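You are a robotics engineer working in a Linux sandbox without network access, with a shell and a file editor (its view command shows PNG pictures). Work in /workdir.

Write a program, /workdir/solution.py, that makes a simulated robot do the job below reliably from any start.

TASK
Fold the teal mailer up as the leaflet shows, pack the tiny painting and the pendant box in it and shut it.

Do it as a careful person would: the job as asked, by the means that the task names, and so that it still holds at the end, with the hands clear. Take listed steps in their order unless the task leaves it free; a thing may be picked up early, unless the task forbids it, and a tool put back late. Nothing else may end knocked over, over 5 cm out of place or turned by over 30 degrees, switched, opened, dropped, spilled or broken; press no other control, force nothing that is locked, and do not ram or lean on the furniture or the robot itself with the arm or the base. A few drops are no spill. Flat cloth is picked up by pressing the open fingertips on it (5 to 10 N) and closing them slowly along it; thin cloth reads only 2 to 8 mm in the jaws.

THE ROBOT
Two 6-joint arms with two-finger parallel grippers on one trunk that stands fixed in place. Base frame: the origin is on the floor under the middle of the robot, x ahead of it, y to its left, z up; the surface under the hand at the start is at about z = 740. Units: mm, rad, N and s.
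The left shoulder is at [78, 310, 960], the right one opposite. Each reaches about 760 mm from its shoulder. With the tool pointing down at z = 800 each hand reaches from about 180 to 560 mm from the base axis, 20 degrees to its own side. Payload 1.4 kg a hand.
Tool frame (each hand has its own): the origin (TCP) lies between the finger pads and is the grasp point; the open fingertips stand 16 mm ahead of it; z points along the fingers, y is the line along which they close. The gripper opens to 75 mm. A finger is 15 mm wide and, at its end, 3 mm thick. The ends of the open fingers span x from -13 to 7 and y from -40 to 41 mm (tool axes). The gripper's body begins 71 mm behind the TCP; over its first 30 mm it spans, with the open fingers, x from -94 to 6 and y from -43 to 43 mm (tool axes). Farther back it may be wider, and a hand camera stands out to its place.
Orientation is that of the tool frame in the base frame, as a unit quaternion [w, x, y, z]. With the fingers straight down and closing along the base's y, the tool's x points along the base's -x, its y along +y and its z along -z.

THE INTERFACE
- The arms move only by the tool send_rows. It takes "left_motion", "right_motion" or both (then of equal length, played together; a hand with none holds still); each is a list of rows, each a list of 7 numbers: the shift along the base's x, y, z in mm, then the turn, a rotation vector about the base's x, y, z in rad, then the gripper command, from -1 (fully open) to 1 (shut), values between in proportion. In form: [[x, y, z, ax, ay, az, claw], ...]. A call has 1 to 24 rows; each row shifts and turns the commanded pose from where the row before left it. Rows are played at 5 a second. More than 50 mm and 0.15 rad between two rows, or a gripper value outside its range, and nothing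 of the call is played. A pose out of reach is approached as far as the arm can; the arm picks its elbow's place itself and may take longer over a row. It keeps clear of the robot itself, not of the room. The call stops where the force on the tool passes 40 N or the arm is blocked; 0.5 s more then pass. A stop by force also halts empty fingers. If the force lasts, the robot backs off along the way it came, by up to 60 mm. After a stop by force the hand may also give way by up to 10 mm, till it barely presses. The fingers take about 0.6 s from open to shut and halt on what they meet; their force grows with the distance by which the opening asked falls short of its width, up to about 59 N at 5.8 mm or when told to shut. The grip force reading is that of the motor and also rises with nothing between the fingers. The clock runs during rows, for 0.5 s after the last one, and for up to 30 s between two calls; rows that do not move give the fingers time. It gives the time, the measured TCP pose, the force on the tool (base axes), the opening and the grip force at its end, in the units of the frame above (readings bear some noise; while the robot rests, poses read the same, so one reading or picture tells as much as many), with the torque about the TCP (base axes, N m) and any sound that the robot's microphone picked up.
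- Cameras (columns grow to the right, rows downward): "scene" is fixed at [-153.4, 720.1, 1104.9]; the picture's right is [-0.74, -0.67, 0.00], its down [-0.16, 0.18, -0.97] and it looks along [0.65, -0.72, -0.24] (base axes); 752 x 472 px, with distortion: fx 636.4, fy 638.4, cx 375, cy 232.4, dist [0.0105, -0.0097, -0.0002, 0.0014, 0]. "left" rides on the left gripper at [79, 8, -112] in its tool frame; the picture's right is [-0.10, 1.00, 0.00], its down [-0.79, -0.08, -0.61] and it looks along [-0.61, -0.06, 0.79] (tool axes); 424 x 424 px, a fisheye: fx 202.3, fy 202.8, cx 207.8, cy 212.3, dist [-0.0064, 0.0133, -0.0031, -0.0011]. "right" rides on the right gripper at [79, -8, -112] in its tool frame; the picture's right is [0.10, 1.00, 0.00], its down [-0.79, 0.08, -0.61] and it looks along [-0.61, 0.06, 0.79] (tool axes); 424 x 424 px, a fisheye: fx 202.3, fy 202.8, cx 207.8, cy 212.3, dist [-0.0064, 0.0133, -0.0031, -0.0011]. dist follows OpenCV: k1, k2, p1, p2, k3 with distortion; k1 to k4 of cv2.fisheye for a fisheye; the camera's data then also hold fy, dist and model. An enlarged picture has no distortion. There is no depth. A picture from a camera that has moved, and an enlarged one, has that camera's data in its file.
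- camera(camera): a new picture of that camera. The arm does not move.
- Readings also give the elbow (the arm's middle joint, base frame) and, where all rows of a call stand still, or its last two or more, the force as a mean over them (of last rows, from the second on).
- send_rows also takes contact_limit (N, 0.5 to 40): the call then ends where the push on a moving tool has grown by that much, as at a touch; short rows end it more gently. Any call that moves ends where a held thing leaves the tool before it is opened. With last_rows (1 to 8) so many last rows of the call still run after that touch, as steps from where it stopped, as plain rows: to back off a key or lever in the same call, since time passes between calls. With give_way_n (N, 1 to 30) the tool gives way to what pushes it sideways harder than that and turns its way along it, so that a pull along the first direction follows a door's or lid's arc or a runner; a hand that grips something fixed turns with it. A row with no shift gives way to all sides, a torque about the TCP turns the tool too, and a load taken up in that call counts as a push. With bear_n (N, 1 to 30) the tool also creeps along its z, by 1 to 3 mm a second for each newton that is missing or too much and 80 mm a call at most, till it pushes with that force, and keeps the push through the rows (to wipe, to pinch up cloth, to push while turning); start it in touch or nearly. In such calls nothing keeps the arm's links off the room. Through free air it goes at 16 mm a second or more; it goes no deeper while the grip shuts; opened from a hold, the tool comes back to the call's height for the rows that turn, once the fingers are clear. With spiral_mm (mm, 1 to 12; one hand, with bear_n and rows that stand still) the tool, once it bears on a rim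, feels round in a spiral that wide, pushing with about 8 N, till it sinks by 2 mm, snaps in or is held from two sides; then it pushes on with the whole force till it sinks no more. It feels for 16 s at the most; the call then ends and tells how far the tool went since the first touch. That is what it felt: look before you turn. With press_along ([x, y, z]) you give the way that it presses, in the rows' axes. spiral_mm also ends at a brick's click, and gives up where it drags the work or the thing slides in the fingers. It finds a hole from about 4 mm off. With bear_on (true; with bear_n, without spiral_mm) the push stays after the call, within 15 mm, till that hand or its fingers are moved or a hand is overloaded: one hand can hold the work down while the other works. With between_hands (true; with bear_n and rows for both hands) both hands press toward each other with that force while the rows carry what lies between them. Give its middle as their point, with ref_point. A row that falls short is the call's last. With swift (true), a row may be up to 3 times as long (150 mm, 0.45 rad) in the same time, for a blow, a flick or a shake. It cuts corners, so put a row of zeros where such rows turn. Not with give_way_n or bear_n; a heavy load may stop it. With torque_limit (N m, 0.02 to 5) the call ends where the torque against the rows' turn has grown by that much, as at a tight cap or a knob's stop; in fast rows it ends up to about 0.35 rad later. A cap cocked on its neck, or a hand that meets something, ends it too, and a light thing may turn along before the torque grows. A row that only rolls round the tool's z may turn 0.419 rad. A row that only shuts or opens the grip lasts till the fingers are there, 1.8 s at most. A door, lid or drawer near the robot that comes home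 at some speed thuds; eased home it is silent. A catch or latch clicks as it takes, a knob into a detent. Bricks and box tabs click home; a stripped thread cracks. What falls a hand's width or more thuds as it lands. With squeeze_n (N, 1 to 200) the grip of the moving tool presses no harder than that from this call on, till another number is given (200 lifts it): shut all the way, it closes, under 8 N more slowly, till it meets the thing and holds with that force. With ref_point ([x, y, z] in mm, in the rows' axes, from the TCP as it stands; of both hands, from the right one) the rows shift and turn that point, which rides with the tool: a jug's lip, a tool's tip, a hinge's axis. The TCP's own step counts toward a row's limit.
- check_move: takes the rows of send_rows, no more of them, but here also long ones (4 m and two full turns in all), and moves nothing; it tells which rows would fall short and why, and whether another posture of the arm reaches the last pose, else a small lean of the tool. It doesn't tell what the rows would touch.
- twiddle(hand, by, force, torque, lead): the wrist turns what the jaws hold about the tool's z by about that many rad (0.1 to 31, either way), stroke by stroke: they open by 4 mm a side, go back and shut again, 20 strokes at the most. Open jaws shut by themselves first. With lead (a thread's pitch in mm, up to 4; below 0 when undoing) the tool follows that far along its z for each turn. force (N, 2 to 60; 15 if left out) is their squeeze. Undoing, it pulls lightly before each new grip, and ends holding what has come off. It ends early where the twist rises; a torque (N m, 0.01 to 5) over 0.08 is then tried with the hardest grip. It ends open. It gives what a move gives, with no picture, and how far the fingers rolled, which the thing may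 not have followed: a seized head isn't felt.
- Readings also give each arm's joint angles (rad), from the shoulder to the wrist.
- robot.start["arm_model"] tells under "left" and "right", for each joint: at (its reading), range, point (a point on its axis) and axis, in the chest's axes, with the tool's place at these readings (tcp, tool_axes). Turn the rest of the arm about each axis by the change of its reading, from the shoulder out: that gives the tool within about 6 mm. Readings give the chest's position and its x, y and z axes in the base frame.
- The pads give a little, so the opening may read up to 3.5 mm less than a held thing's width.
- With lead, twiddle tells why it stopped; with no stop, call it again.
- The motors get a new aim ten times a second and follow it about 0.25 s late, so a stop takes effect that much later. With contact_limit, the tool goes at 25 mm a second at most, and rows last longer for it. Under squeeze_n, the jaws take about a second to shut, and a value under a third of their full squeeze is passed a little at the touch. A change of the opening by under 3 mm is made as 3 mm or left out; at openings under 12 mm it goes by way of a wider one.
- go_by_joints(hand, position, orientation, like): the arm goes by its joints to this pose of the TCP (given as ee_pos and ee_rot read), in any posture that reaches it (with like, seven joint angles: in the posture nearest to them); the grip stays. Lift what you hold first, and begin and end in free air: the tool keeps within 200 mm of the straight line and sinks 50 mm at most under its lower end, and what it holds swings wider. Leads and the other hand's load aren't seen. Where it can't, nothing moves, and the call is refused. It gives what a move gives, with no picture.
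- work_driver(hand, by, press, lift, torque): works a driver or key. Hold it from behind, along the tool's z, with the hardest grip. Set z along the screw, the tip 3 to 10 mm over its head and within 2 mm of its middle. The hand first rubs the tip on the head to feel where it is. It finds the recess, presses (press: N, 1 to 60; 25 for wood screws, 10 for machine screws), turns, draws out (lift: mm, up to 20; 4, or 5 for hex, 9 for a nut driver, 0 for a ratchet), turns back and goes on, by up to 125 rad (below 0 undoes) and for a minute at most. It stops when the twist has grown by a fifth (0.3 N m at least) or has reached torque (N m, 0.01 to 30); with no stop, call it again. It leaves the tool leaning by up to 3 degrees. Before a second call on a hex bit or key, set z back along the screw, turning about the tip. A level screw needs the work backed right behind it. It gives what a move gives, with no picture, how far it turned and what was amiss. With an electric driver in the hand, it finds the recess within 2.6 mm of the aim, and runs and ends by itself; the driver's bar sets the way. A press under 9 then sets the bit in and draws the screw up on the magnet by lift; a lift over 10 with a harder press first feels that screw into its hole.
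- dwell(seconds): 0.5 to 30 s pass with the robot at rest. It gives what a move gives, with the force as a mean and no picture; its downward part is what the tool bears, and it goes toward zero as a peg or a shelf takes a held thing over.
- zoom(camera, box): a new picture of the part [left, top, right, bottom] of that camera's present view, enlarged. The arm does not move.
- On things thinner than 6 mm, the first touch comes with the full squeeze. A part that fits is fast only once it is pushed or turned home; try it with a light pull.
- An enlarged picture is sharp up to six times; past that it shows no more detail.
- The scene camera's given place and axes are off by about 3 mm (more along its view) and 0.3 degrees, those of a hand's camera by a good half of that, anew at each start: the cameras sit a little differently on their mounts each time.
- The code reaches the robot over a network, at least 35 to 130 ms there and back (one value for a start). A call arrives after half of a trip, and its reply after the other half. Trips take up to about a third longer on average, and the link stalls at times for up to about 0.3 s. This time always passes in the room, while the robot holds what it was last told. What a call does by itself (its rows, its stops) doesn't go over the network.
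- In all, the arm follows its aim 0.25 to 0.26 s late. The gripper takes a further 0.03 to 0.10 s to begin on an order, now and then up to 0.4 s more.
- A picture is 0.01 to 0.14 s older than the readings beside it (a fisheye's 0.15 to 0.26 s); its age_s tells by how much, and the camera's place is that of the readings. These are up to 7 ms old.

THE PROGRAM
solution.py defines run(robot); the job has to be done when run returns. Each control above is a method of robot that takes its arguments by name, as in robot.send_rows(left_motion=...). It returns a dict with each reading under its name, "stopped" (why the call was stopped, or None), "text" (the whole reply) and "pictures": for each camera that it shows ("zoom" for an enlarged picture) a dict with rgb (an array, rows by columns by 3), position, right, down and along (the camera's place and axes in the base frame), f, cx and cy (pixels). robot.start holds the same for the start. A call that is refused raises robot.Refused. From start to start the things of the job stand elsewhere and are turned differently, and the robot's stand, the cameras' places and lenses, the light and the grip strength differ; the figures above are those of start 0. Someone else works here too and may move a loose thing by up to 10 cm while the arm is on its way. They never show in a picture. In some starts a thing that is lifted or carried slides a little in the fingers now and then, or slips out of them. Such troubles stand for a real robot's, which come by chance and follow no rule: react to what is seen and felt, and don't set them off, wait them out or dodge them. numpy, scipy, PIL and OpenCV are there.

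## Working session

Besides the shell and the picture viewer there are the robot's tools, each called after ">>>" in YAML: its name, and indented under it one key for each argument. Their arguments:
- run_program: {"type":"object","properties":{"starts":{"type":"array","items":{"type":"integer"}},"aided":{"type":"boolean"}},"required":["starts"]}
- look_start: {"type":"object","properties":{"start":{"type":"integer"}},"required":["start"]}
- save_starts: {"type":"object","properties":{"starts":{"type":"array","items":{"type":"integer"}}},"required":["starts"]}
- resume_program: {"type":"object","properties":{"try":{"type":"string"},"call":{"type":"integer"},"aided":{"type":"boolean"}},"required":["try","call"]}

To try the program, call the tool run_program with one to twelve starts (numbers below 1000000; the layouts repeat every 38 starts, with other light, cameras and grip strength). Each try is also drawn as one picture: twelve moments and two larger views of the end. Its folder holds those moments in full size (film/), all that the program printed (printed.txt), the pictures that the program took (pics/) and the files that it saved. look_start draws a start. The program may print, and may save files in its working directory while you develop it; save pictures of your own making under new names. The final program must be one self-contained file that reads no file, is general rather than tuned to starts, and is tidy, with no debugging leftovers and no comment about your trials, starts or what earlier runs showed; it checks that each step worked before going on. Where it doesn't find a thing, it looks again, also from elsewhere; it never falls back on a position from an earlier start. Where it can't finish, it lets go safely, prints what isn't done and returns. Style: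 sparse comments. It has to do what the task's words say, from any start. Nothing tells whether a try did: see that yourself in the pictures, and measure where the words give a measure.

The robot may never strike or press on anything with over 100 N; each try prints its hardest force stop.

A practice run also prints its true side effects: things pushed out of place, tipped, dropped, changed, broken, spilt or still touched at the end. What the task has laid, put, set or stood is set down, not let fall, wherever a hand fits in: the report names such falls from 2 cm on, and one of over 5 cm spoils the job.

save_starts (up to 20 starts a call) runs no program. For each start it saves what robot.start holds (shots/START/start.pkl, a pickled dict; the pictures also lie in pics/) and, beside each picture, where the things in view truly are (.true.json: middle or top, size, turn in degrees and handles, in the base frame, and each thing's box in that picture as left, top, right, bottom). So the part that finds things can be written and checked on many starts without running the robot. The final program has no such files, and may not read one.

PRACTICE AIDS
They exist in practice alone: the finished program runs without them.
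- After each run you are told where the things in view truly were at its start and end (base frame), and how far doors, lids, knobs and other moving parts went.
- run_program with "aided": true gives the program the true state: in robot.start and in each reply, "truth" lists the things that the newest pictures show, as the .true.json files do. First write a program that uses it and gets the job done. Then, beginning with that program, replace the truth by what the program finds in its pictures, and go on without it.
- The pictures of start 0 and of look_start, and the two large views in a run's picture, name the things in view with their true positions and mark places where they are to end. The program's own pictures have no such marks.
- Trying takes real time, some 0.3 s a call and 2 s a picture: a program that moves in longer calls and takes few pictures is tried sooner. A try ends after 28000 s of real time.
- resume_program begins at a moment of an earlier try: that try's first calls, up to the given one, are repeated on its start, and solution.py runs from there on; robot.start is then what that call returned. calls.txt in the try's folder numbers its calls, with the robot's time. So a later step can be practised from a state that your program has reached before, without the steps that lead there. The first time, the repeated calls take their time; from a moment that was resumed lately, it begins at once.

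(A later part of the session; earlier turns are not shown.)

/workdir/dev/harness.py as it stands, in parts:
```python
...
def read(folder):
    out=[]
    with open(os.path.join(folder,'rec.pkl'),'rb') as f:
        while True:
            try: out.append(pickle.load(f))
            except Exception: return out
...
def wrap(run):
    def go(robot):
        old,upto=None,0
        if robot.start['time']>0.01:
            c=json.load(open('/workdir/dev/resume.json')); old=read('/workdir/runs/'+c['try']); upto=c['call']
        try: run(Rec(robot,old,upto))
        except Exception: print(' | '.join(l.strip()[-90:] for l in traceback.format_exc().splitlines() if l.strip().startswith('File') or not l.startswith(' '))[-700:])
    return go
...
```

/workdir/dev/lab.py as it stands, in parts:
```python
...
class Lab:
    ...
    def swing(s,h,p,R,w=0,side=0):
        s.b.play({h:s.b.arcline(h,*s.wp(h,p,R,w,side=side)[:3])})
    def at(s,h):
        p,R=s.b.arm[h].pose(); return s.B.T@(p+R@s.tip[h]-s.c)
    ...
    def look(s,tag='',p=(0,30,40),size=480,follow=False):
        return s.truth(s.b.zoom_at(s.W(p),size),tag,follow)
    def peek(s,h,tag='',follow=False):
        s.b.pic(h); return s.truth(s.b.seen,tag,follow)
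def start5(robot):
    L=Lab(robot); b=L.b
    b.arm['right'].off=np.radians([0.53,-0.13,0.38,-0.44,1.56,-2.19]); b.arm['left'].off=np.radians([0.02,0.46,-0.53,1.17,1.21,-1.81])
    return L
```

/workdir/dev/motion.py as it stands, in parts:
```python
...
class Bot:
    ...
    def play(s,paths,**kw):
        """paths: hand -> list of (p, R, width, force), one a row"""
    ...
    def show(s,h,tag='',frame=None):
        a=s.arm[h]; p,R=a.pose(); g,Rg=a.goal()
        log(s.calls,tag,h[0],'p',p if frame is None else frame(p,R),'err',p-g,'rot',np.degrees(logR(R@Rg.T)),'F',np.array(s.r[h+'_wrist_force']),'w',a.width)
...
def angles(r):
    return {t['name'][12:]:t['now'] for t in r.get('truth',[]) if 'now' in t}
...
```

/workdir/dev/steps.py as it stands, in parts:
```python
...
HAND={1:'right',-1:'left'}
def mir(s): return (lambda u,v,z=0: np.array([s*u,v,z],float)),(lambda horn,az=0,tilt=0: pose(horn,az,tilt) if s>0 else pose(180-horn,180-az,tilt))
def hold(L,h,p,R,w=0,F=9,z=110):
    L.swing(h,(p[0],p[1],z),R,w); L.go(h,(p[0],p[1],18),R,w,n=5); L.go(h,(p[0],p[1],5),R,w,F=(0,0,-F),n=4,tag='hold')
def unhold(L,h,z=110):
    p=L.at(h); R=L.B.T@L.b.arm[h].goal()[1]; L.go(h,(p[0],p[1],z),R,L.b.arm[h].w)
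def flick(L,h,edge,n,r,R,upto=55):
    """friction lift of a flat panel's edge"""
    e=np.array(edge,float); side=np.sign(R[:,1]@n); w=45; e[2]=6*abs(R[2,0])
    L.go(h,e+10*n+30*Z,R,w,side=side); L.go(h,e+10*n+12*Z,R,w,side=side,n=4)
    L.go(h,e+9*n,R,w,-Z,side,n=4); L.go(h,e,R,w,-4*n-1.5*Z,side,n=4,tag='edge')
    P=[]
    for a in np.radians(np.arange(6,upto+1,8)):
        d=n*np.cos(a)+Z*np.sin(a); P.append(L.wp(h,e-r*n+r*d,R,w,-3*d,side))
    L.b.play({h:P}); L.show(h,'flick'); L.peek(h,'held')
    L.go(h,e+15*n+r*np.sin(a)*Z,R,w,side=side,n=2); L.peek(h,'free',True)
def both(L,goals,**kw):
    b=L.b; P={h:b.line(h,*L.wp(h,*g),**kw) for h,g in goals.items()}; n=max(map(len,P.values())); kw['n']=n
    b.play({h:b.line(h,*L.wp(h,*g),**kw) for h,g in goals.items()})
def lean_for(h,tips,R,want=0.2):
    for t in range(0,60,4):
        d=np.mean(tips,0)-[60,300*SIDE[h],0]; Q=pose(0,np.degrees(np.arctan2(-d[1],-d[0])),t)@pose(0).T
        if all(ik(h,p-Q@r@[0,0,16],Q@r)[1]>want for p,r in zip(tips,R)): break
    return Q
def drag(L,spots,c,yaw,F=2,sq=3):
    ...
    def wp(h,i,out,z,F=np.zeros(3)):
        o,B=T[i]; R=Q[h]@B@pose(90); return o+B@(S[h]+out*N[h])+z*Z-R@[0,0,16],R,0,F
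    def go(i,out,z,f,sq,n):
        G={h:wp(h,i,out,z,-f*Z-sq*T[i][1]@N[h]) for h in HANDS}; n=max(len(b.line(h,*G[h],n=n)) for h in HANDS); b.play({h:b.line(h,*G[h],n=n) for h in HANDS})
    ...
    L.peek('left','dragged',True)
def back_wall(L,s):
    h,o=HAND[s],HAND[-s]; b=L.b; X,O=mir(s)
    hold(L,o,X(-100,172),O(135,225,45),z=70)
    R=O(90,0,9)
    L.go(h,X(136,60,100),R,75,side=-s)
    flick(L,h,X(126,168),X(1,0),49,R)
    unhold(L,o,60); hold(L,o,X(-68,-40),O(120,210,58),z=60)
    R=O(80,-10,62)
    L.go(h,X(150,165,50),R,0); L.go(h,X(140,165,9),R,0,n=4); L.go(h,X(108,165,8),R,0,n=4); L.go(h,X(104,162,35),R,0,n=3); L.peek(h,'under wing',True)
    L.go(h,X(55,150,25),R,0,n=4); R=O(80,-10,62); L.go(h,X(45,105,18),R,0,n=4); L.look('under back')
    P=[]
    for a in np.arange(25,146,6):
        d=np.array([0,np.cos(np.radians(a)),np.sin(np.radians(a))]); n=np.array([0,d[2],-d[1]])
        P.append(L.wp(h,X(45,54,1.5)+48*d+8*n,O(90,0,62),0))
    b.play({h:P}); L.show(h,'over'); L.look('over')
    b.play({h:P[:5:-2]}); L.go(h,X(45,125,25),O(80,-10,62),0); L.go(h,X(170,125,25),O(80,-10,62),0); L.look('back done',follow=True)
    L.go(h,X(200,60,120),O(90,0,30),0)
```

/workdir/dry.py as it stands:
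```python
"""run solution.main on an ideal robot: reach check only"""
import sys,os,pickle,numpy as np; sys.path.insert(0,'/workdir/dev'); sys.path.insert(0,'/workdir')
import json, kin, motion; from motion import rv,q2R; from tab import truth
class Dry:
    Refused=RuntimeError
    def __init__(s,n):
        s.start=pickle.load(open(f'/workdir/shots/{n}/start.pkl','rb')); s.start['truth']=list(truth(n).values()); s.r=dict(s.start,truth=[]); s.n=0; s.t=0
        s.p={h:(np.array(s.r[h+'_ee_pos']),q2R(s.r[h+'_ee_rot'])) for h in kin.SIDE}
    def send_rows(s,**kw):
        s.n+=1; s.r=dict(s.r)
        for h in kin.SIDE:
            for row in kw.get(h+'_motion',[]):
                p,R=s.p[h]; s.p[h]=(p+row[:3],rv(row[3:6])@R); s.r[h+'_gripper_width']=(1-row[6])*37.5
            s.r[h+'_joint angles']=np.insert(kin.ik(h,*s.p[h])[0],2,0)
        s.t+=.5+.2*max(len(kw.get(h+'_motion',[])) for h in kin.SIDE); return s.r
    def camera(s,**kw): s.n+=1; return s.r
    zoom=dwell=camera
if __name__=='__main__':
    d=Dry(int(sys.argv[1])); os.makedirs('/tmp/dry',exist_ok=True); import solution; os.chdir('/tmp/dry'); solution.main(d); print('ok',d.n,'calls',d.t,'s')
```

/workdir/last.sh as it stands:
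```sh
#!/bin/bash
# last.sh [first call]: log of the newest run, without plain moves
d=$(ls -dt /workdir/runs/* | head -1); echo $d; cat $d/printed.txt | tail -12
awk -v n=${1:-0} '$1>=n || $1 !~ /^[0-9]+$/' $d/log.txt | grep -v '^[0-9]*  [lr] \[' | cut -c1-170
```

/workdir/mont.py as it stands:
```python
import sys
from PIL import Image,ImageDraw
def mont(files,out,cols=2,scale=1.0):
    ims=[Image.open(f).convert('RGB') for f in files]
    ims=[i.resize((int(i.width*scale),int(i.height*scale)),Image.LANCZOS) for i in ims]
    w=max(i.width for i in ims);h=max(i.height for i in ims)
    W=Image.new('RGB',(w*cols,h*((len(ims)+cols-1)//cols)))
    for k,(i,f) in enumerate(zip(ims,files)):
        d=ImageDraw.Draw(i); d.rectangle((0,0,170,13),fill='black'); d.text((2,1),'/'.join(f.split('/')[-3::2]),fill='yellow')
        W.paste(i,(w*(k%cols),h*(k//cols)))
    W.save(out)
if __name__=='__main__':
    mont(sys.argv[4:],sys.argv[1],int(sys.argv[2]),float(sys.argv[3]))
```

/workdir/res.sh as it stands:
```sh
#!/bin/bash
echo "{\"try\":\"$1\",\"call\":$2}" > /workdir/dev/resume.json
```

```bash
cd /workdir && ./last.sh 8
```

```text
/workdir/runs/022_start5
8     dragged ([378.0, -5.0, 742.0], -63.0, 0) 
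11 hold r [101.6 165.8   0.1] err [ 1.6 -6.2 -4.9] F [-0.4 -5.  11. ] w 0.0
16 edge l [-127.6  166.5   -1.2] err [-1.6 -1.5 -1.2] F [-7.  -3.1  2.5] w 45.4
17 flick l [-125.1  166.4   29.4] err [-19.3  -1.6 -10.2] F [-6.3 -2.5  0.1] w 45.4
18     held ([379.0, -6.0, 752.0], -63.0, 6) bearR=6 outerR=5 wingL=11 wingR=6
20     free ([378.0, -6.0, 742.0], -63.0, 0) 
24 hold r [ 71.9 -41.4  -0.4] err [ 3.9 -1.4 -5.4] F [ 0.7 -1.8  9.3] w 0.0
29     under wing ([376.0, -7.0, 741.0], -64.0, 0) 
32     under back ([376.0, -7.0, 741.0], -64.0, 0) 
33 over l [-47.8  15.9  33. ] err [-2.8 -3.4 -2.6] F [-0.5  1.6  1.4] w 0.0
34     over ([376.0, -7.0, 741.0], -64.0, 0) 
38     back done ([376.0, -7.0, 741.0], -64.0, 0) 
```

```bash
cd /workdir && sed -i 's/hold(L,o,X(-100,172),O(135,225,45),z=70)/hold(L,o,X(0,165),O(135,225,50),z=70)/' dev/steps.py && python3 dry.py 5 2>&1 | tail -2; ./res.sh 021_start5 8
```

```text
ok 39 calls 53.19999999999999 s
```

>>> resume_program:
  try: "021_start5"
  call: 8
  aided: true

```text
start 5: the program ran to its end; ended at 57 s after 31 calls; force stops 0; side effects: post box is still touched; picture: runs/023_start5/film.png
truly, at the start (base frame, mm): teal mailer middle [424.0, -20.0, 741.0], turned -95.0 degrees; tiny painting middle [520.0, 312.0, 748.0], turned -130.0 degrees; teal mailer inside top [428.0, -20.0, 743.0], turned -95.0 degrees; pendant box middle [666.0, -204.0, 749.0], turned -121.0 degrees; teal mailer right inner wall middle [408.0, -202.0, 741.0], turned to 0.0 degrees (shut 90.0, open 0.0); teal mailer right wall top middle [411.0, -170.0, 741.0], turned to 0.0 degrees (shut 90.0, open 0.0); teal mailer left inner wall middle [440.0, 162.0, 741.0], turned to 0.0 degrees (shut 90.0, open 0.0);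 teal mailer right front ear middle [333.0, -121.0, 741.0], turned to -0.0 degrees (shut 90.0, open 0.0); teal mailer right outer wall middle [414.0, -137.0, 741.0], turned to -0.0 degrees (shut 90.0, open 0.0); teal mailer left wall top middle [437.0, 130.0, 741.0], turned to 0.0 degrees (shut 90.0, open 0.0); teal mailer left front ear middle [352.0, 96.0, 741.0], turned to -0.0 degrees (shut 90.0, open 0.0)
truly, at the end (base frame, mm): teal mailer middle [377.0, -6.0, 741.0], turned -64.0 degrees; tiny painting middle [521.0, 312.0, 748.0], turned -130.0 degrees; teal mailer inside top [381.0, -4.0, 743.0], turned -64.0 degrees; pendant box middle [666.0, -204.0, 749.0], turned -121.0 degrees; teal mailer right front ear middle [352.0, -139.0, 742.0], turned to 0.0 degrees (shut 90.0, open 0.0); teal mailer right outer wall middle [430.0, -111.0, 742.0], turned to 0.0 degrees (shut 90.0, open 0.0); teal mailer right wall top middle [445.0, -141.0, 742.0], turned to 0.0 degrees (shut 90.0, open 0.0); teal mailer front wall middle [303.0, -43.0, 742.0], turned to 0.0 degrees (shut 90.0, open 0.0); teal mailer right inner wall middle [459.0, -169.0, 742.0], turned to -0.0 degrees (shut 90.0, open 0.0); teal mailer right back ear middle [499.0, -66.0, 742.0], turned to 0.0 degrees (shut 90.0, open 0.0); teal mailer left inner wall middle [296.0, 158.0, 742.0], turned to 0.0 degrees (shut 90.0, open 0.0); teal mailer back wall middle [452.0, 32.0, 741.0], turned to -0.0 degrees (shut 90.0, open 0.0); teal mailer left wall top middle [310.0, 129.0, 741.0], turned to 0.0 degrees (shut 90.0, open 0.0); teal mailer left back ear middle [403.0, 128.0, 742.0], turned to 0.3 degrees (shut 90.0, open 0.0); teal mailer left outer wall middle [325.0, 100.0, 741.0], turned to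 -0.0 degrees (shut 90.0, open 0.0); teal mailer left lid wing middle [482.0, 157.0, 742.0], turned to 0.0 degrees (shut 90.0, open 0.0)
truly, parts that move: teal mailer right inner wall turns from 90 (shut) to 0 (open) degrees: 0 at the start, 0 to 0 on the way, -0 at the end; teal mailer right wall top turns from 90 (shut) to 0 (open) degrees: 0 at the start, 0 to 0 on the way, 0 at the end; teal mailer left inner wall turns from 90 (shut) to 0 (open) degrees: 0 at the start, 0 to 0 on the way, 0 at the end; teal mailer right front ear turns from 90 (shut) to 0 (open) degrees: -0 at the start, -0 to -0 on the way, 0 at the end; teal mailer right outer wall turns from 90 (shut) to 0 (open) degrees: -0 at the start, -0 to -0 on the way, 0 at the end; teal mailer left wall top turns from 90 (shut) to 0 (open) degrees: 0 at the start, 0 to 0 on the way, 0 at the end; teal mailer left front ear turns from 90 (shut) to 0 (open) degrees: -0 at the start, -0 to -0 on the way, 0 at the end; teal mailer left back ear turns from 90 (shut) to 0 (open) degrees: 0.3 at the start, 0.3 to 0.3 on the way, 0.3 at the end
```

```bash
cd /workdir && ./last.sh 8
```

```text
/workdir/runs/023_start5
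8     dragged ([378.0, -5.0, 742.0], -63.0, 0) 
11 hold r [ -1.9 161.2   1.9] err [-1.9 -3.8 -3.1] F [ 1.6 -4.3 11.7] w 0.0
16 edge l [-127.7  166.9   -0.9] err [-1.7 -1.1 -0.9] F [-6.  -1.5  2.4] w 45.4
17 flick l [-99.4 170.3  33.8] err [ 6.4  2.3 -5.9] F [-2.4 -2.6  0.8] w 44.8
18     held ([378.0, -5.0, 742.0], -63.0, 0) 
20     free ([378.0, -5.0, 742.0], -63.0, 0) 
24 hold r [ 71.6 -43.4  -0.9] err [ 3.6 -3.4 -5.9] F [-0.  -2.5  9.1] w 0.0
29     under wing ([377.0, -6.0, 741.0], -64.0, 0) 
32     under back ([377.0, -6.0, 741.0], -64.0, 0) 
33 over l [-46.8  16.1  33.1] err [-1.8 -3.1 -2.5] F [-0.2  0.9  1.2] w 0.0
34     over ([377.0, -6.0, 741.0], -64.0, 0) 
38     back done ([377.0, -6.0, 741.0], -64.0, 0) 
```

```bash
cd /workdir && ls runs/015_start5/pics runs/014_start5/pics runs/013_start5/pics | grep png | head -40
```

```text
000_left.png
000_right.png
000_scene.png
010_zoom.png
012_zoom.png
015_zoom.png
017_zoom.png
022_zoom.png
024_zoom.png
026_zoom.png
029_zoom.png
034_zoom.png
036_zoom.png
038_zoom.png
040_zoom.png
000_left.png
000_right.png
000_scene.png
012_zoom.png
018_zoom.png
020_zoom.png
023_zoom.png
025_zoom.png
027_zoom.png
030_zoom.png
033_zoom.png
035_zoom.png
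038_zoom.png
041_zoom.png
043_zoom.png
046_zoom.png
049_zoom.png
000_left.png
000_right.png
000_scene.png
012_zoom.png
018_zoom.png
023_zoom.png
027_zoom.png
032_zoom.png
```

```bash
cd /workdir && python3 mont.py v/a.png 3 0.6 runs/015_start5/pics/012_zoom.png runs/015_start5/pics/018_zoom.png runs/014_start5/pics/010_zoom.png runs/014_start5/pics/012_zoom.png runs/013_start5/pics/012_zoom.png runs/013_start5/pics/018_zoom.png; cat runs/013_start5/log.txt | cut -c1-150 | head -40; cat runs/014_start5/log.txt | cut -c1-150 | head -40
```

```text
3  l p [426.7  44.  750.6] err [-2.9 -0.8 -4.4] rot [ 0.4  0.5 -0. ] F [-0.8  0.5 13. ] w 0.0
4 222 120 r p [220.9  -0.4 119.3] err [-0.6  1.2 -0.9] rot [-0.2  0.3  0.6] F [-3.5 -0.1 -0.6] w 75.1
5 222 25 r p [220.3  -5.6  22.4] err [-4.8  2.2 -2.8] rot [-0.3  1.5 -0.1] F [ 0.5 -0.1  0.1] w 75.1
6 220 0 r p [219.5  -2.5  -1.9] err [-2.2  0.7 -2. ] rot [-0.1  0.6 -0.1] F [ 0.3 -1.   4.5] w 75.1
7 211 0 r p [209.7  -0.2  -0.9] err [-0.   1.2 -0.6] rot [0.4 0.2 0.1] F [-1.9 -4.7  2.4] w 75.1
    push ([424.0, -20.0, 741.0], -95.0, 0) {}
9 210 8 r p [209.5  -0.2  10.1] err [0.1 0.8 2.4] rot [ 0.4  0.3 -0.1] F [-0.5 -3.7 -1.5] w 75.1
    up ([424.0, -20.0, 741.0], -95.0, 0) {'right inner wall': 1.9, 'right wall top': 2.2, 'right outer wall': 2.9}
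11 210 10 r p [211.   -0.4  10.4] err [-0.1 -0.5  0.1] rot [-0.8  0.3 -0.5] F [-0.2 -3.2  0.1] w 75.1
    tilt ([424.0, -20.0, 741.0], -95.0, 0) {'right inner wall': 1.9, 'right wall top': 2.2, 'right outer wall': 3.5}
13 210 10 r p [204.3   0.   11.7] err [1.  5.4 1.7] rot [0.4 0.7 0.2] F [-2.6  1.9  1. ] w 75.1
    tilt ([424.0, -20.0, 741.0], -95.0, 0) {'right inner wall': 1.2, 'right wall top': 1.1}
15 222 25 r p [215.9   3.   27.6] err [2.9 5.  3.4] rot [ 1.7 -0.7  0.4] F [-0.2 -1.  -0.9] w 75.1
16 220 0 r p [221.2  -2.5  -1.2] err [-2.2 -0.9 -1.4] rot [-0.3  0.6 -0.2] F [-0.4 -0.8  5.1] w 74.9
17 211 0 r p [209.5   0.7  -1. ] err [ 0.8  1.6 -1.3] rot [-0.4  0.2  0.2] F [-3.9 -4.   1.3] w 75.1
    push ([424.0, -20.0, 741.0], -95.0, 0) {'right inner wall': 1.2, 'right wall top': 1.1}
19 210 8 r p [209.    0.9   8. ] err [ 1.1  1.6 -0.1] rot [-0.3  0.1  0. ] F [-1.3 -3.  -1.7] w 75.1
    up ([424.0, -20.0, 741.0], -95.0, 0) {'right inner wall': 1.6, 'right wall top': 1.9, 'right outer wall': 3.6}
21 210 10 r p [207.2   0.3  11.1] err [1.  2.7 1.1] rot [ 0.   0.5 -0.3] F [-0.7 -0.9  0.9] w 75.1
    tilt ([424.0, -20.0, 741.0], -95.0, 0) {'right inner wall': 2.9, 'right wall top': 3.4, 'right outer wall': 6.2}
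23 210 10 r p [203.6   0.7  11.1] err [1.6 6.2 1.1] rot [0.2 0.5 0.3] F [-0.9  0.1  0.9] w 75.1
    tilt ([424.0, -20.0, 741.0], -95.0, 0) {'right inner wall': 3.4, 'right wall top': 3.6, 'right outer wall': 5.9}
25 222 25 r p [217.8   1.7  28.8] err [1.6 3.3 4.1] rot [ 1.1 -0.5  0.3] F [ 1.8 -1.4  0.3] w 75.1
26 220 0 r p [222.   -0.3  -0.8] err [-0.1 -1.7 -1. ] rot [-0.5  0.5 -0.2] F [-0.2 -1.6  4.8] w 74.9
27 211 0 r p [211.6  -0.5   0. ] err [-0.4 -0.2 -0.1] rot [-0.5  0.2  0.1] F [ 1.5 -4.4 -0.1] w 75.1
    push ([424.0, -20.0, 741.0], -95.0, 0) {'right inner wall': 0.6}
29 210 8 r p [201.   -5.6   8.8] err [-4.2  9.5  0.9] rot [0.7 1.1 0.9] F [ 0.7  0.  -2. ] w 75.1
    up ([424.0, -20.0, 741.0], -95.0, 0) {}
31 210 10 r p [204.1  -1.   11.4] err [0.2 5.6 1.4] rot [0.5 1.  0.3] F [-2.   2.   1.1] w 75.1
    tilt ([424.0, -20.0, 741.0], -95.0, 0) {}
33 210 10 r p [199.1  -2.4  15.4] err [-0.9  9.4  5.5] rot [2.3 0.7 0.4] F [ 2.7 -1.8 -0.9] w 75.1
    tilt ([424.0, -20.0, 741.0], -95.0, 0) {}
3  l p [428.1  43.4 750.4] err [-1.6 -1.3 -4.6] rot [0.3 0.2 0.1] F [-0.4  0.2 14.6] w 0.0
4 222 120 r p [221.2  -0.5 119.5] err [-0.7  0.9 -0.5] rot [-0.1  0.3  0.6] F [-3.4 -0.2 -0.6] w 75.1
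5 222 25 r p [223.4  -2.2  21.8] err [-1.9 -1.  -3.4] rot [-0.4  0.9 -0.1] F [0.6 0.5 0.3] w 75.1
6 220 0 r p [219.6  -2.   -1.5] err [-1.5  0.6 -1.6] rot [-0.   0.7 -0.1] F [-0.2 -1.2  4.8] w 75.1
7 211 0 r p [210.1  -1.   -1.2] err [-0.8  1.  -1.2] rot [-0.   0.3  0. ] F [-2.1 -6.3  3.1] w 75.1
10 222 25 r p [216.3   2.3  26.1] err [2.4 4.9 2. ] rot [ 1.5 -0.5  0.3] F [ 0.1 -0.8 -1.7] w 75.1
11 220 0 r p [221.5  -3.1  -1.5] err [-2.9 -1.1 -1.6] rot [-0.2  0.7 -0.1] F [ 0.3 -0.8  4.9] w 74.9
12 211 0 r p [209.4  -1.   -1.4] err [-0.7  1.8 -1.6] rot [-0.3  0.4  0.1] F [-4.2 -5.3  2.4] w 75.1
15 160 22 r p [162.1  -0.   19.6] err [ 0.1 -1.9 -2.4] rot [-0.2  0.4  0.3] F [ 1.3 -2.  -2.5] w 75.1
    in ([424.0, -20.0, 741.0], -95.0, 0) {'right inner wall': 5.9, 'right wall top': 6.8, 'right outer wall': 14.5}
17 135 30 r p [140.5  -0.7  23.7] err [-1.  -4.6 -6.4] rot [-1.2  0.2 -0.3] F [ 2.  -2.2 -2. ] w 75.1
    in ([424.0, -20.0, 741.0], -95.0, 0) {'right wall top': 3.1, 'right inner wall': 1.4, 'right outer wall': 26.6}
19 113 43 r p [119.1  -0.1  38.3] err [-0.3 -4.8 -4.9] rot [-1.4  0.4 -0.5] F [ 1.8 -3.7 -1.5] w 75.1
    60 ([424.0, -20.0, 741.0], -95.0, 0) {'right inner wall': 1.3, 'right wall top': 1.2, 'right outer wall': 52.7}
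21 89 49 r p [94.3  1.3 51.4] err [ 0.9 -4.8  1.9] rot [-0.3  0.5 -0.7] F [-1.9 -3.9  5.9] w 20.0
    90 ([425.0, -20.0, 741.0], -95.0, 0) {'right wall top': -25.7, 'right inner wall': -15.7, 'right outer wall': 84.0}
23 135 18 r p [133.1   3.8  23.2] err [4.  1.7 4.4] rot [ 1.2 -0.1  0. ] F [0.1 0.7 1.3] w 19.6
    back ([425.0, -20.0, 741.0], -95.0, 0) {'right wall top': -9.9, 'right inner wall': -3.4, 'right outer wall': 39.9}
    later ([425.0, -20.0, 741.0], -95.0, 0) {'right wall top': -9.9, 'right inner wall': -3.4, 'right outer wall': 39.9}
26 65 43 r p [70.3  1.1 43.2] err [ 0.6 -4.7  0.3] rot [-1.2  0.2 -0.7] F [ 1.4 -3.4  0.2] w 20.0
    120 ([425.0, -18.0, 741.0], -95.0, 0) {'right wall top': -59.8, 'right inner wall': -13.9, 'right outer wall': 110.8}
28 135 18 r p [135.1   4.8  19.2] err [4.7 0.  0.6] rot [-0.4 -0.4 -0.3] F [-2.5  0.9  1.8] w 19.6
    back ([425.0, -18.0, 741.0], -95.0, 0) {'right wall top': -24.1, 'right inner wall': -1.9, 'right outer wall': 42.8}
    later ([425.0, -18.0, 741.0], -95.0, 0) {'right wall top': -24.1, 'right inner wall': -1.9, 'right outer wall': 42.6}
31 47 25 r p [72.1 -2.4 34.5] err [ -4.  -23.6   9.2] rot [-3.   2.1 -1.3] F [ -4.  -12.6   9.8] w 23.2
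    150 ([425.0, -18.0, 741.0], -95.0, 0) {'right wall top': -60.1, 'right outer wall': 107.4, 'right inner wall': -4.4}
33 135 18 r p [135.    3.5  18.1] err [ 3.4  0.4 -0.4] rot [-0.6 -0.3 -0.2] F [-1.9  1.1  1. ] w 19.8
    back ([426.0, -17.0, 741.0], -95.0, 0) {'right wall top': -24.5, 'right inner wall': -1.0, 'right outer wall': 41.8}
    later ([426.0, -17.0, 741.0], -95.0, 0) {'right wall top': -24.5, 'right inner wall': -1.0, 'right outer wall': 41.9}Traceback (most recent call last):
  File "/workdir/mont.py", line 13, in <module>
    mont(sys.argv[4:],sys.argv[1],int(sys.argv[2]),float(sys.argv[3]))
    ~~~~^^^^^^^^^^^^^^^^^^^^^^^^^^^^^^^^^^^^^^^^^^^^^^^^^^^^^^^^^^^^^^
  File "/workdir/mont.py", line 4, in mont
    ims=[Image.open(f).convert('RGB') for f in files]
         ~~~~~~~~~~^^^
    fp = builtins.open(filename, "rb")
FileNotFoundError: [Errno 2] No such file or directory: 'runs/014_start5/pics/010_zoom.png'
```

View /workdir/v/a.png

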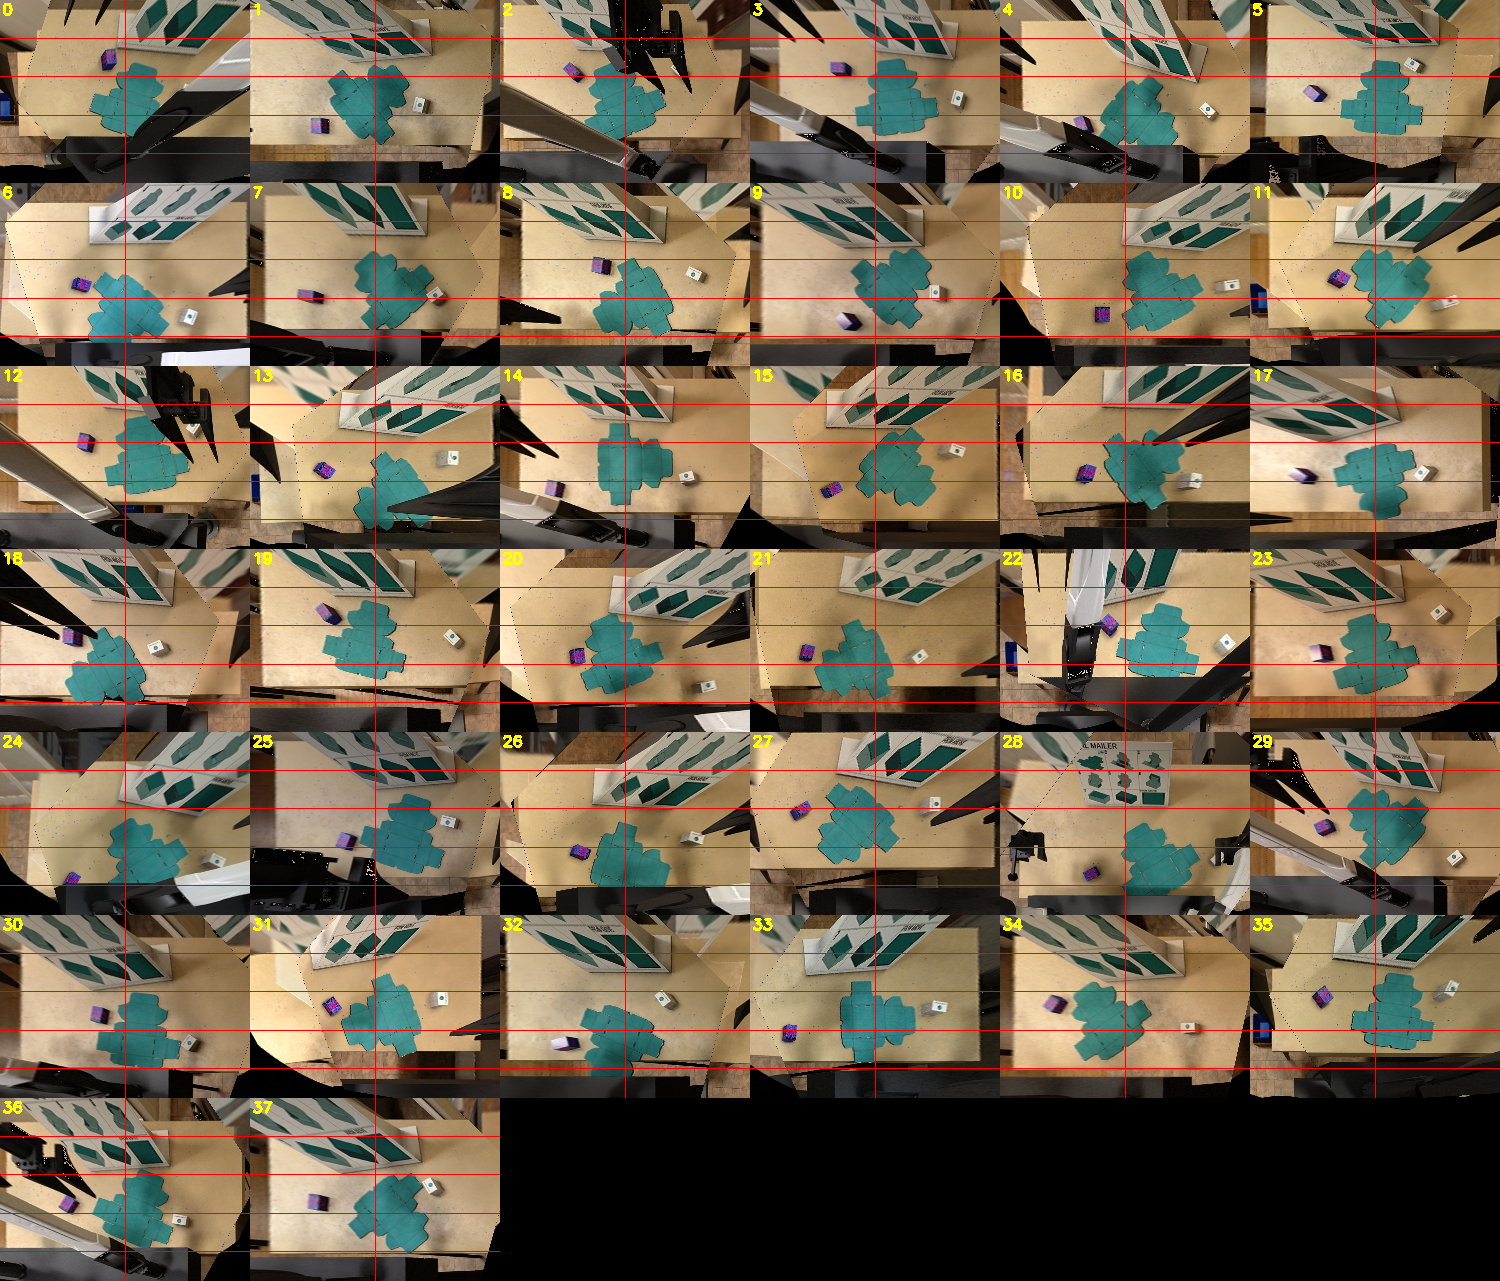

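```bash
cd /workdir && python3 mont.py v/a.png 2 1 runs/015_start5/pics/012_zoom.png runs/015_start5/pics/018_zoom.png runs/013_start5/pics/010_zoom.png runs/013_start5/pics/012_zoom.png
```

```text
(no output)
```

View /workdir/v/a.png

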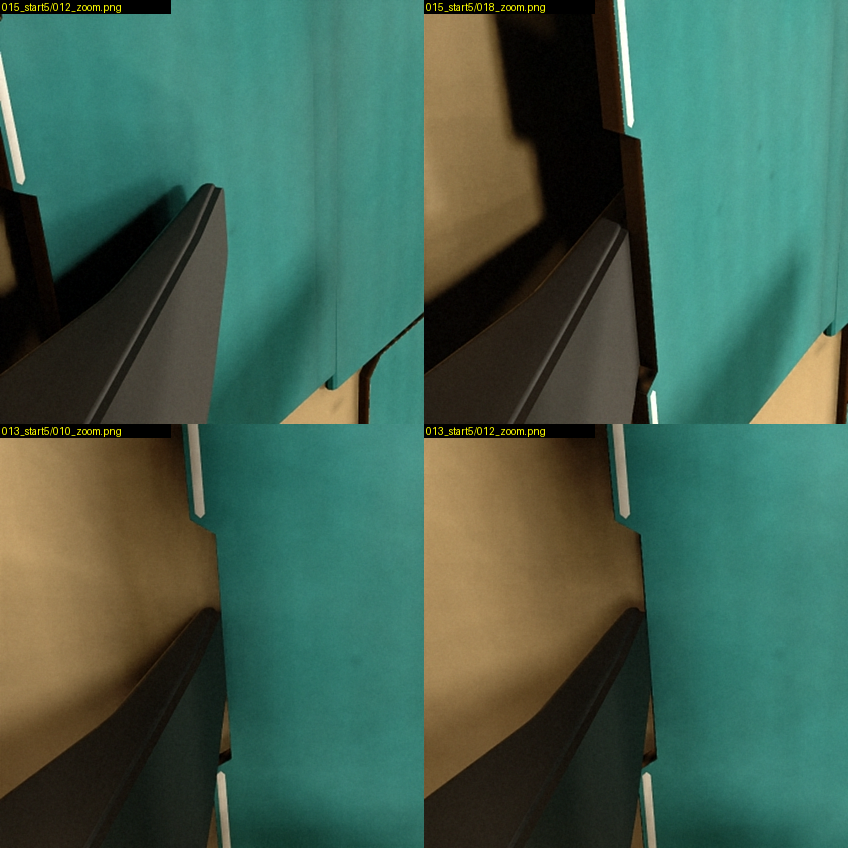

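```bash
cd /workdir && cat > solution.py <<'EOF'
import sys; sys.path.insert(0,'/workdir/dev')
from steps import *; import harness
def main(robot):
    L=start5(robot); b=L.b
    drag(L,{'left':(-134.7,78),'right':(134.7,78)},np.array([372,-10]),-62)
    s=-1; h,o=HAND[s],HAND[-s]; X,O=mir(s)
    hold(L,o,X(0,165),O(135,225,50),z=70)
    L.go(h,X(136,60,100),O(90,0,4),75,side=-s)
    n=X(1,0); e=X(126,170)
    for tilt,w,F in [(t,w,F) for F in (1.5,2.5,4,6) for t,w in((3.5,75),(9,60))]*2:
        R=O(90,0,tilt); side=np.sign(R[:,1]@n)
        L.go(h,e+9*n+10*Z,R,w,side=side,n=3)
        L.go(h,e+8*n,R,w,-0.7*Z,side,n=3); L.go(h,e,R,w,-F*n-0.5*Z,side,n=4); u0=L.at(h); f0=L.B.T@b.r[h+'_wrist_force']
        L.go(h,e+7*Z,R,w,-F*n,side,n=2); u1=L.at(h)
        b.pic(h); log(tilt,F,u0,f0,u1,angles(b.seen).get('left lid wing'))
        L.go(h,e+9*n+14*Z,R,w,side=side,n=2); L.go(h,e-12*n+14*Z,R,w,side=side,n=2); L.go(h,e-12*n+3*Z,R,w,-2*Z,side=side,n=2); L.go(h,e-12*n+12*Z,R,w,side=side,n=1)
run=harness.wrap(main)
EOF
python3 dry.py 5 2>&1 | tail -2; ./res.sh 023_start5 11
```

```text
ok 156 calls 147.70000000000016 s
```

>>> resume_program:
  try: "023_start5"
  call: 11
  aided: true

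```text
start 5: the program ran to its end; ended at 162 s after 145 calls; force stops 0; side effects: post box lid is still touched; picture: runs/024_start5/film.png
truly, at the start (base frame, mm): teal mailer middle [424.0, -20.0, 741.0], turned -95.0 degrees; tiny painting middle [520.0, 312.0, 748.0], turned -130.0 degrees; teal mailer inside top [428.0, -20.0, 743.0], turned -95.0 degrees; pendant box middle [666.0, -204.0, 749.0], turned -121.0 degrees; teal mailer right inner wall middle [408.0, -202.0, 741.0], turned to 0.0 degrees (shut 90.0, open 0.0); teal mailer right wall top middle [411.0, -170.0, 741.0], turned to 0.0 degrees (shut 90.0, open 0.0); teal mailer left inner wall middle [440.0, 162.0, 741.0], turned to 0.0 degrees (shut 90.0, open 0.0); teal mailer right front ear middle [333.0, -121.0, 741.0], turned to -0.0 degrees (shut 90.0, open 0.0); teal mailer right outer wall middle [414.0, -137.0, 741.0], turned to -0.0 degrees (shut 90.0, open 0.0); teal mailer left wall top middle [437.0, 130.0, 741.0], turned to 0.0 degrees (shut 90.0, open 0.0); teal mailer left front ear middle [352.0, 96.0, 741.0], turned to -0.0 degrees (shut 90.0, open 0.0)
truly, at the end (base frame, mm): teal mailer middle [379.0, -5.0, 742.0], turned -64.0 degrees; tiny painting middle [520.0, 312.0, 748.0], turned -130.0 degrees; teal mailer inside top [383.0, -3.0, 743.0], turned -64.0 degrees; pendant box middle [666.0, -204.0, 749.0], turned -121.0 degrees; teal mailer lid middle [527.0, 68.0, 741.0], turned to 0.0 degrees (shut 90.0, open 0.0); teal mailer left lid wing middle [484.0, 157.0, 741.0], turned to 0.0 degrees (shut 90.0, open 0.0); teal mailer back wall middle [454.0, 32.0, 741.0], turned to -0.0 degrees (shut 90.0, open 0.0); teal mailer tuck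 flap middle [597.0, 103.0, 741.0], turned to 0.0 degrees (shut 90.0, open 0.0); teal mailer left back ear middle [404.0, 129.0, 742.0], turned to 0.3 degrees (shut 90.0, open 0.0); teal mailer right lid wing middle [572.0, -20.0, 742.0], turned to 0.0 degrees (shut 90.0, open 0.0); teal mailer right back ear middle [501.0, -66.0, 742.0], turned to 0.0 degrees (shut 90.0, open 0.0); teal mailer left outer wall middle [327.0, 100.0, 742.0], turned to -0.0 degrees (shut 90.0, open 0.0); teal mailer left wall top middle [312.0, 130.0, 742.0], turned to -0.0 degrees (shut 90.0, open 0.0); teal mailer right outer wall middle [432.0, -111.0, 742.0], turned to -0.0 degrees (shut 90.0, open 0.0); teal mailer left inner wall middle [298.0, 159.0, 742.0], turned to 0.0 degrees (shut 90.0, open 0.0); teal mailer right wall top middle [446.0, -140.0, 742.0], turned to 0.0 degrees (shut 90.0, open 0.0)
truly, parts that move: teal mailer right inner wall turns from 90 (shut) to 0 (open) degrees: 0 at the start, 0 to 0 on the way, 0 at the end; teal mailer right wall top turns from 90 (shut) to 0 (open) degrees: 0 at the start, 0 to 0 on the way, 0 at the end; teal mailer left inner wall turns from 90 (shut) to 0 (open) degrees: 0 at the start, 0 to 0 on the way, 0 at the end; teal mailer right front ear turns from 90 (shut) to 0 (open) degrees: -0 at the start, -0 to -0 on the way, -0 at the end; teal mailer right outer wall turns from 90 (shut) to 0 (open) degrees: -0 at the start, -0 to -0 on the way, -0 at the end; teal mailer left wall top turns from 90 (shut) to 0 (open) degrees: 0 at the start, 0 to 0 on the way, -0 at the end; teal mailer left front ear turns from 90 (shut) to 0 (open) degrees: -0 at the start, -0 to -0 on the way, 0 at the end; teal mailer left back ear turns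 from 90 (shut) to 0 (open) degrees: 0.3 at the start, 0.3 to 0.3 on the way, 0.3 at the end
```

```bash
cd /workdir && ./last.sh 0
```

```text
/workdir/runs/024_start5
5 dragged l [-136.    75.4    0.5] err [ 1.7 -2.6  0.5] F [-0.6  3.1  2.2] w 0.0
5 dragged r [137.6  79.1   0.6] err [-0.1  1.1  0.6] F [ 3.6 -4.1  3.1] w 0.0
8     dragged ([378.0, -5.0, 742.0], -63.0, 0) 
11 hold r [ -1.9 161.2   1.9] err [-1.9 -3.8 -3.1] F [ 1.6 -4.3 11.7] w 0.0
3.5 1.5 [-128.4  170.4   -0.9] [-5.8 -2.1  0.6] [-128.1  171.     5.2] 5.5
9 1.5 [-129.1  169.1   -1.1] [-4.7 -2.6  1.4] [-127.9  169.6    4.7] 5.0
3.5 2.5 [-128.6  171.9   -1.5] [-5.1 -0.9  3. ] [-127.5  172.6    5.8] 6.1
9 2.5 [-128.1  168.2   -1. ] [-5.1 -1.4  1.7] [-127.5  168.8    5. ] 4.7
3.5 4 [-127.9  171.1   -1. ] [-6.1 -1.4  2.4] [-127.3  170.7    4.1] 4.6
9 4 [-128.1  166.7   -1.1] [-7.1 -3.   1.8] [-127.4  167.6    5.2] 4.8
3.5 6 [-126.7  170.1   -1. ] [-8.1 -2.4  0.8] [-125.9  170.9    5.6] 5.2
9 6 [-126.2  168.4   -0.4] [-8.6 -3.4  2. ] [-125.6  169.     6.3] 6.7
3.5 1.5 [-128.7  171.1   -1.9] [-3.9 -1.2  1.7] [-127.5  171.2    5.9] 7.2
9 1.5 [-128.1  168.2   -1.2] [-5.2 -1.8  1.8] [-127.6  168.7    3.8] 4.6
3.5 2.5 [-127.5  169.3   -1.3] [-4.7 -2.9  1.2] [-127.3  171.     6.9] 7.7
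9 2.5 [-127.8  167.3   -1.4] [-5.7 -2.3  1.3] [-126.9  168.3    4.1] 3.8
3.5 4 [-127.3  170.3   -1.3] [-6.7 -2.   1.4] [-126.4  171.2    5.1] 5.4
9 4 [-127.1  169.2   -1. ] [-6.4 -2.5  1.5] [-126.8  170.2    3.2] 3.1
3.5 6 [-127.1  168.9   -1.7] [-8.6 -2.4  2.8] [-125.9  170.2    3.3] 3.7
9 6 [-126.1  167.8   -0.7] [-7.4 -2.   2. ] [-125.7  168.3    3.2] 2.8
```

```bash
cd /workdir
python3 - <<'EOF'
s=open('/workdir/dev/steps.py').read()
a=s.index('def flick'); b=s.index('def both') if 'def both' in s else s.index('def lean_for')
s=s[:a]+'''def flick(L,h,edge,n,r,R,upto=42):
    """friction lift of a flat panel's edge; R: upright tool"""
    e=np.array(edge,float); side=np.sign(R[:,1]@n); w=75; T=lambda t:rv(np.radians(t)*np.cross(Z,n))@R
    L.swing(h,e+9*n+40*Z,T(4),w,side=side); L.go(h,e+9*n+12*Z,T(4),w,side=side,n=3)
    L.go(h,e+8*n,T(4),w,-.7*Z,side,n=3); L.go(h,e,T(4),w,-3*n-.5*Z,side,n=4,tag='edge')
    P=[]
    for a in np.arange(6,upto+1,6):
        d=n*np.cos(np.radians(a))+Z*np.sin(np.radians(a)); P.append(L.wp(h,e-r*n+r*d,T(4-.55*a),w,-2.5*d,side))
    L.b.play({h:P}); L.show(h,'flick'); L.peek(h,'held')
    L.go(h,e+12*n+r*.8*Z,T(0),w,side=side,n=3); L.peek(h,'free',True)
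'''+s[b:]
a=s.index('def back_wall')
s=s[:a]+'''def back_wall(L,s):
    h,o=HAND[s],HAND[-s]; b=L.b; X,O=mir(s)
    hold(L,o,X(-15,165),O(150,240,52),z=70)
    flick(L,h,X(126,170),X(1,0),49,O(90))
    unhold(L,o,60); hold(L,o,X(-68,-40),O(120,210,58),z=60)
    R=O(90,0,58)
    L.go(h,X(150,168,45),R,0); L.go(h,X(142,168,12),R,0,n=3); L.go(h,X(138,168,2.5),R,0,-.5*Z,n=3); L.go(h,X(108,168,2.5),R,0,-.5*Z,n=4); L.go(h,X(104,162,35),R,0,n=3); L.peek(h,'under wing',True)
    R=O(90,0,62); L.go(h,X(55,150,25),R,0,n=4); L.go(h,X(45,105,18),R,0,n=4); L.look('under back')
    P=[]
    for a in np.arange(25,146,6):
        d=np.array([0,np.cos(np.radians(a)),np.sin(np.radians(a))]); n=np.array([0,d[2],-d[1]])
        P.append(L.wp(h,X(45,54,1.5)+48*d+8*n,R,0))
    b.play({h:P}); L.show(h,'over'); L.look('over')
    b.play({h:P[:5:-2]}); L.go(h,X(45,125,25),R,0); L.go(h,X(170,125,25),R,0); L.look('back done',follow=True)
    L.swing(h,X(200,60,120),O(90,0,30),0)
'''
open('/workdir/dev/steps.py','w').write(s)
EOF
cat > solution.py <<'EOF'
import sys; sys.path.insert(0,'/workdir/dev')
from steps import *; import harness
def main(robot):
    L=start5(robot); b=L.b
    drag(L,{'left':(-134.7,78),'right':(134.7,78)},np.array([385,-40]),-48)
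    back_wall(L,-1)
run=harness.wrap(main)
EOF
python3 dry.py 5 2>&1 | tail -2
```

```text
              ^^^^^^^^^^^^^^^^^^^^^^^^^^^^^^^^^^^^^^^^^^^^^^^^^^^^^^^^^^^^^^^^^^^^^^
RuntimeError: out of reach left [462.7 127.8 775.6] [21.2 76.3 31.9 89.  98.5 64.5] -0.02
```

>>> run_program:
  starts: [5]
  aided: true

```text
start 5: the program ran to its end; ended at 25 s after 15 calls; force stops 0; side effects: post box lid is still touched; post box left dust is still touched; picture: runs/025_start5/film.png
truly, at the start (base frame, mm): teal mailer middle [424.0, -20.0, 741.0], turned -95.0 degrees; tiny painting middle [520.0, 312.0, 748.0], turned -130.0 degrees; teal mailer inside top [428.0, -20.0, 743.0], turned -95.0 degrees; pendant box middle [666.0, -204.0, 749.0], turned -121.0 degrees; teal mailer right inner wall middle [408.0, -202.0, 741.0], turned to 0.0 degrees (shut 90.0, open 0.0); teal mailer right wall top middle [411.0, -170.0, 741.0], turned to 0.0 degrees (shut 90.0, open 0.0); teal mailer left inner wall middle [440.0, 162.0, 741.0], turned to 0.0 degrees (shut 90.0, open 0.0); teal mailer right front ear middle [333.0, -121.0, 741.0], turned to -0.0 degrees (shut 90.0, open 0.0); teal mailer right outer wall middle [414.0, -137.0, 741.0], turned to -0.0 degrees (shut 90.0, open 0.0); teal mailer left wall top middle [437.0, 130.0, 741.0], turned to 0.0 degrees (shut 90.0, open 0.0); teal mailer left front ear middle [352.0, 96.0, 741.0], turned to -0.0 degrees (shut 90.0, open 0.0)
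truly, at the end (base frame, mm): teal mailer middle [389.0, -29.0, 742.0], turned -51.0 degrees; tiny painting middle [520.0, 312.0, 748.0], turned -130.0 degrees; teal mailer inside top [392.0, -27.0, 743.0], turned -51.0 degrees; pendant box middle [666.0, -204.0, 749.0], turned -121.0 degrees; teal mailer left lid wing middle [456.0, 152.0, 741.0], turned to 0.0 degrees (shut 90.0, open 0.0); teal mailer lid middle [517.0, 75.0, 741.0], turned to 0.0 degrees (shut 90.0, open 0.0); teal mailer back wall middle [454.0, 24.0, 741.0], turned to -0.0 degrees (shut 90.0, open 0.0); teal mailer right lid wing middle [580.0, -1.0, 741.0], turned to 0.0 degrees (shut 90.0, open 0.0); teal mailer left back ear middle [384.0, 107.0, 742.0], turned to 0.4 degrees (shut 90.0, open 0.0); teal mailer tuck flap middle [578.0, 124.0, 741.0], turned to 0.0 degrees (shut 90.0, open 0.0); teal mailer right back ear middle [521.0, -62.0, 742.0], turned to 0.0 degrees (shut 90.0, open 0.0); teal mailer left outer wall middle [315.0, 62.0, 742.0], turned to -0.0 degrees (shut 90.0, open 0.0); teal mailer right outer wall middle [464.0, -121.0, 742.0], turned to -0.0 degrees (shut 90.0, open 0.0); teal mailer left wall top middle [294.0, 88.0, 742.0], turned to 0.0 degrees (shut 90.0, open 0.0); teal mailer left inner wall middle [274.0, 113.0, 742.0], turned to 0.0 degrees (shut 90.0, open 0.0); teal mailer right wall top middle [484.0, -146.0, 741.0], turned to 0.0 degrees (shut 90.0, open 0.0)
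truly, parts that move: teal mailer right inner wall turns from 90 (shut) to 0 (open) degrees: 0 at the start, 0 to 0 on the way, 0 at the end; teal mailer right wall top turns from 90 (shut) to 0 (open) degrees: 0 at the start, 0 to 0 on the way, 0 at the end; teal mailer left inner wall turns from 90 (shut) to 0 (open) degrees: 0 at the start, 0 to 0 on the way, 0 at the end; teal mailer right front ear turns from 90 (shut) to 0 (open) degrees: -0 at the start, -0 to -0 on the way, -0 at the end; teal mailer right outer wall turns from 90 (shut) to 0 (open) degrees: -0 at the start, -0 to -0 on the way, -0 at the end; teal mailer left wall top turns from 90 (shut) to 0 (open) degrees: 0 at the start, 0 to 0 on the way, 0 at the end; teal mailer left front ear turns from 90 (shut) to 0 (open) degrees: -0 at the start, -0 to -0 on the way, 0 at the end; teal mailer left back ear turns from 90 (shut) to 0 (open) degrees: 0 at the start, 0 to 0.4 on the way, 0.4 at the end
Traceback (most recent call last): | File "/workdir/dev/harness.py", line 34, in go | File "solution.py", line 6, in main | File "/workdir/dev/steps.py", line 44, in back_wall | File "/workdir/dev/steps.py", line 17, in flick | File "/workdir/dev/motion.py", line 71, in play | RuntimeError: out of reach left [475.3 134.5 775.6] [20.4 85.2 13.8 97.7 99.6 60.8] -0.17
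```

```bash
cd /workdir && ./last.sh 0
```

```text
/workdir/runs/025_start5
Traceback (most recent call last): | File "/workdir/dev/harness.py", line 34, in go | File "solution.py", line 6, in main | File "/workdir/dev/steps.py", line 44, in back_wall | File "/workdir/dev/steps.py", line 17, in flick | File "/workdir/dev/motion.py", line 71, in play | RuntimeError: out of reach left [475.3 134.5 775.6] [20.4 85.2 13.8 97.7 99.6 60.8] -0.17
5 dragged l [-138.    81.9    0.5] err [-0.3  3.9  0.5] F [-0.8  2.5  1.3] w 0.0
5 dragged r [135.8  85.7   1.4] err [-1.9  7.7  1.4] F [ 2.1 -3.   2.9] w 0.0
8     dragged ([389.0, -29.0, 742.0], -51.0, 0) 
11 hold r [ 11.8 160.5   1.9] err [-3.2 -4.5 -3.1] F [ 0.7 -4.9 11.9] w 0.0
15 edge l [-130.   169.4   -1.3] err [-4.  -0.6 -1.3] F [-6.2 -1.   0.5] w 75.1
```

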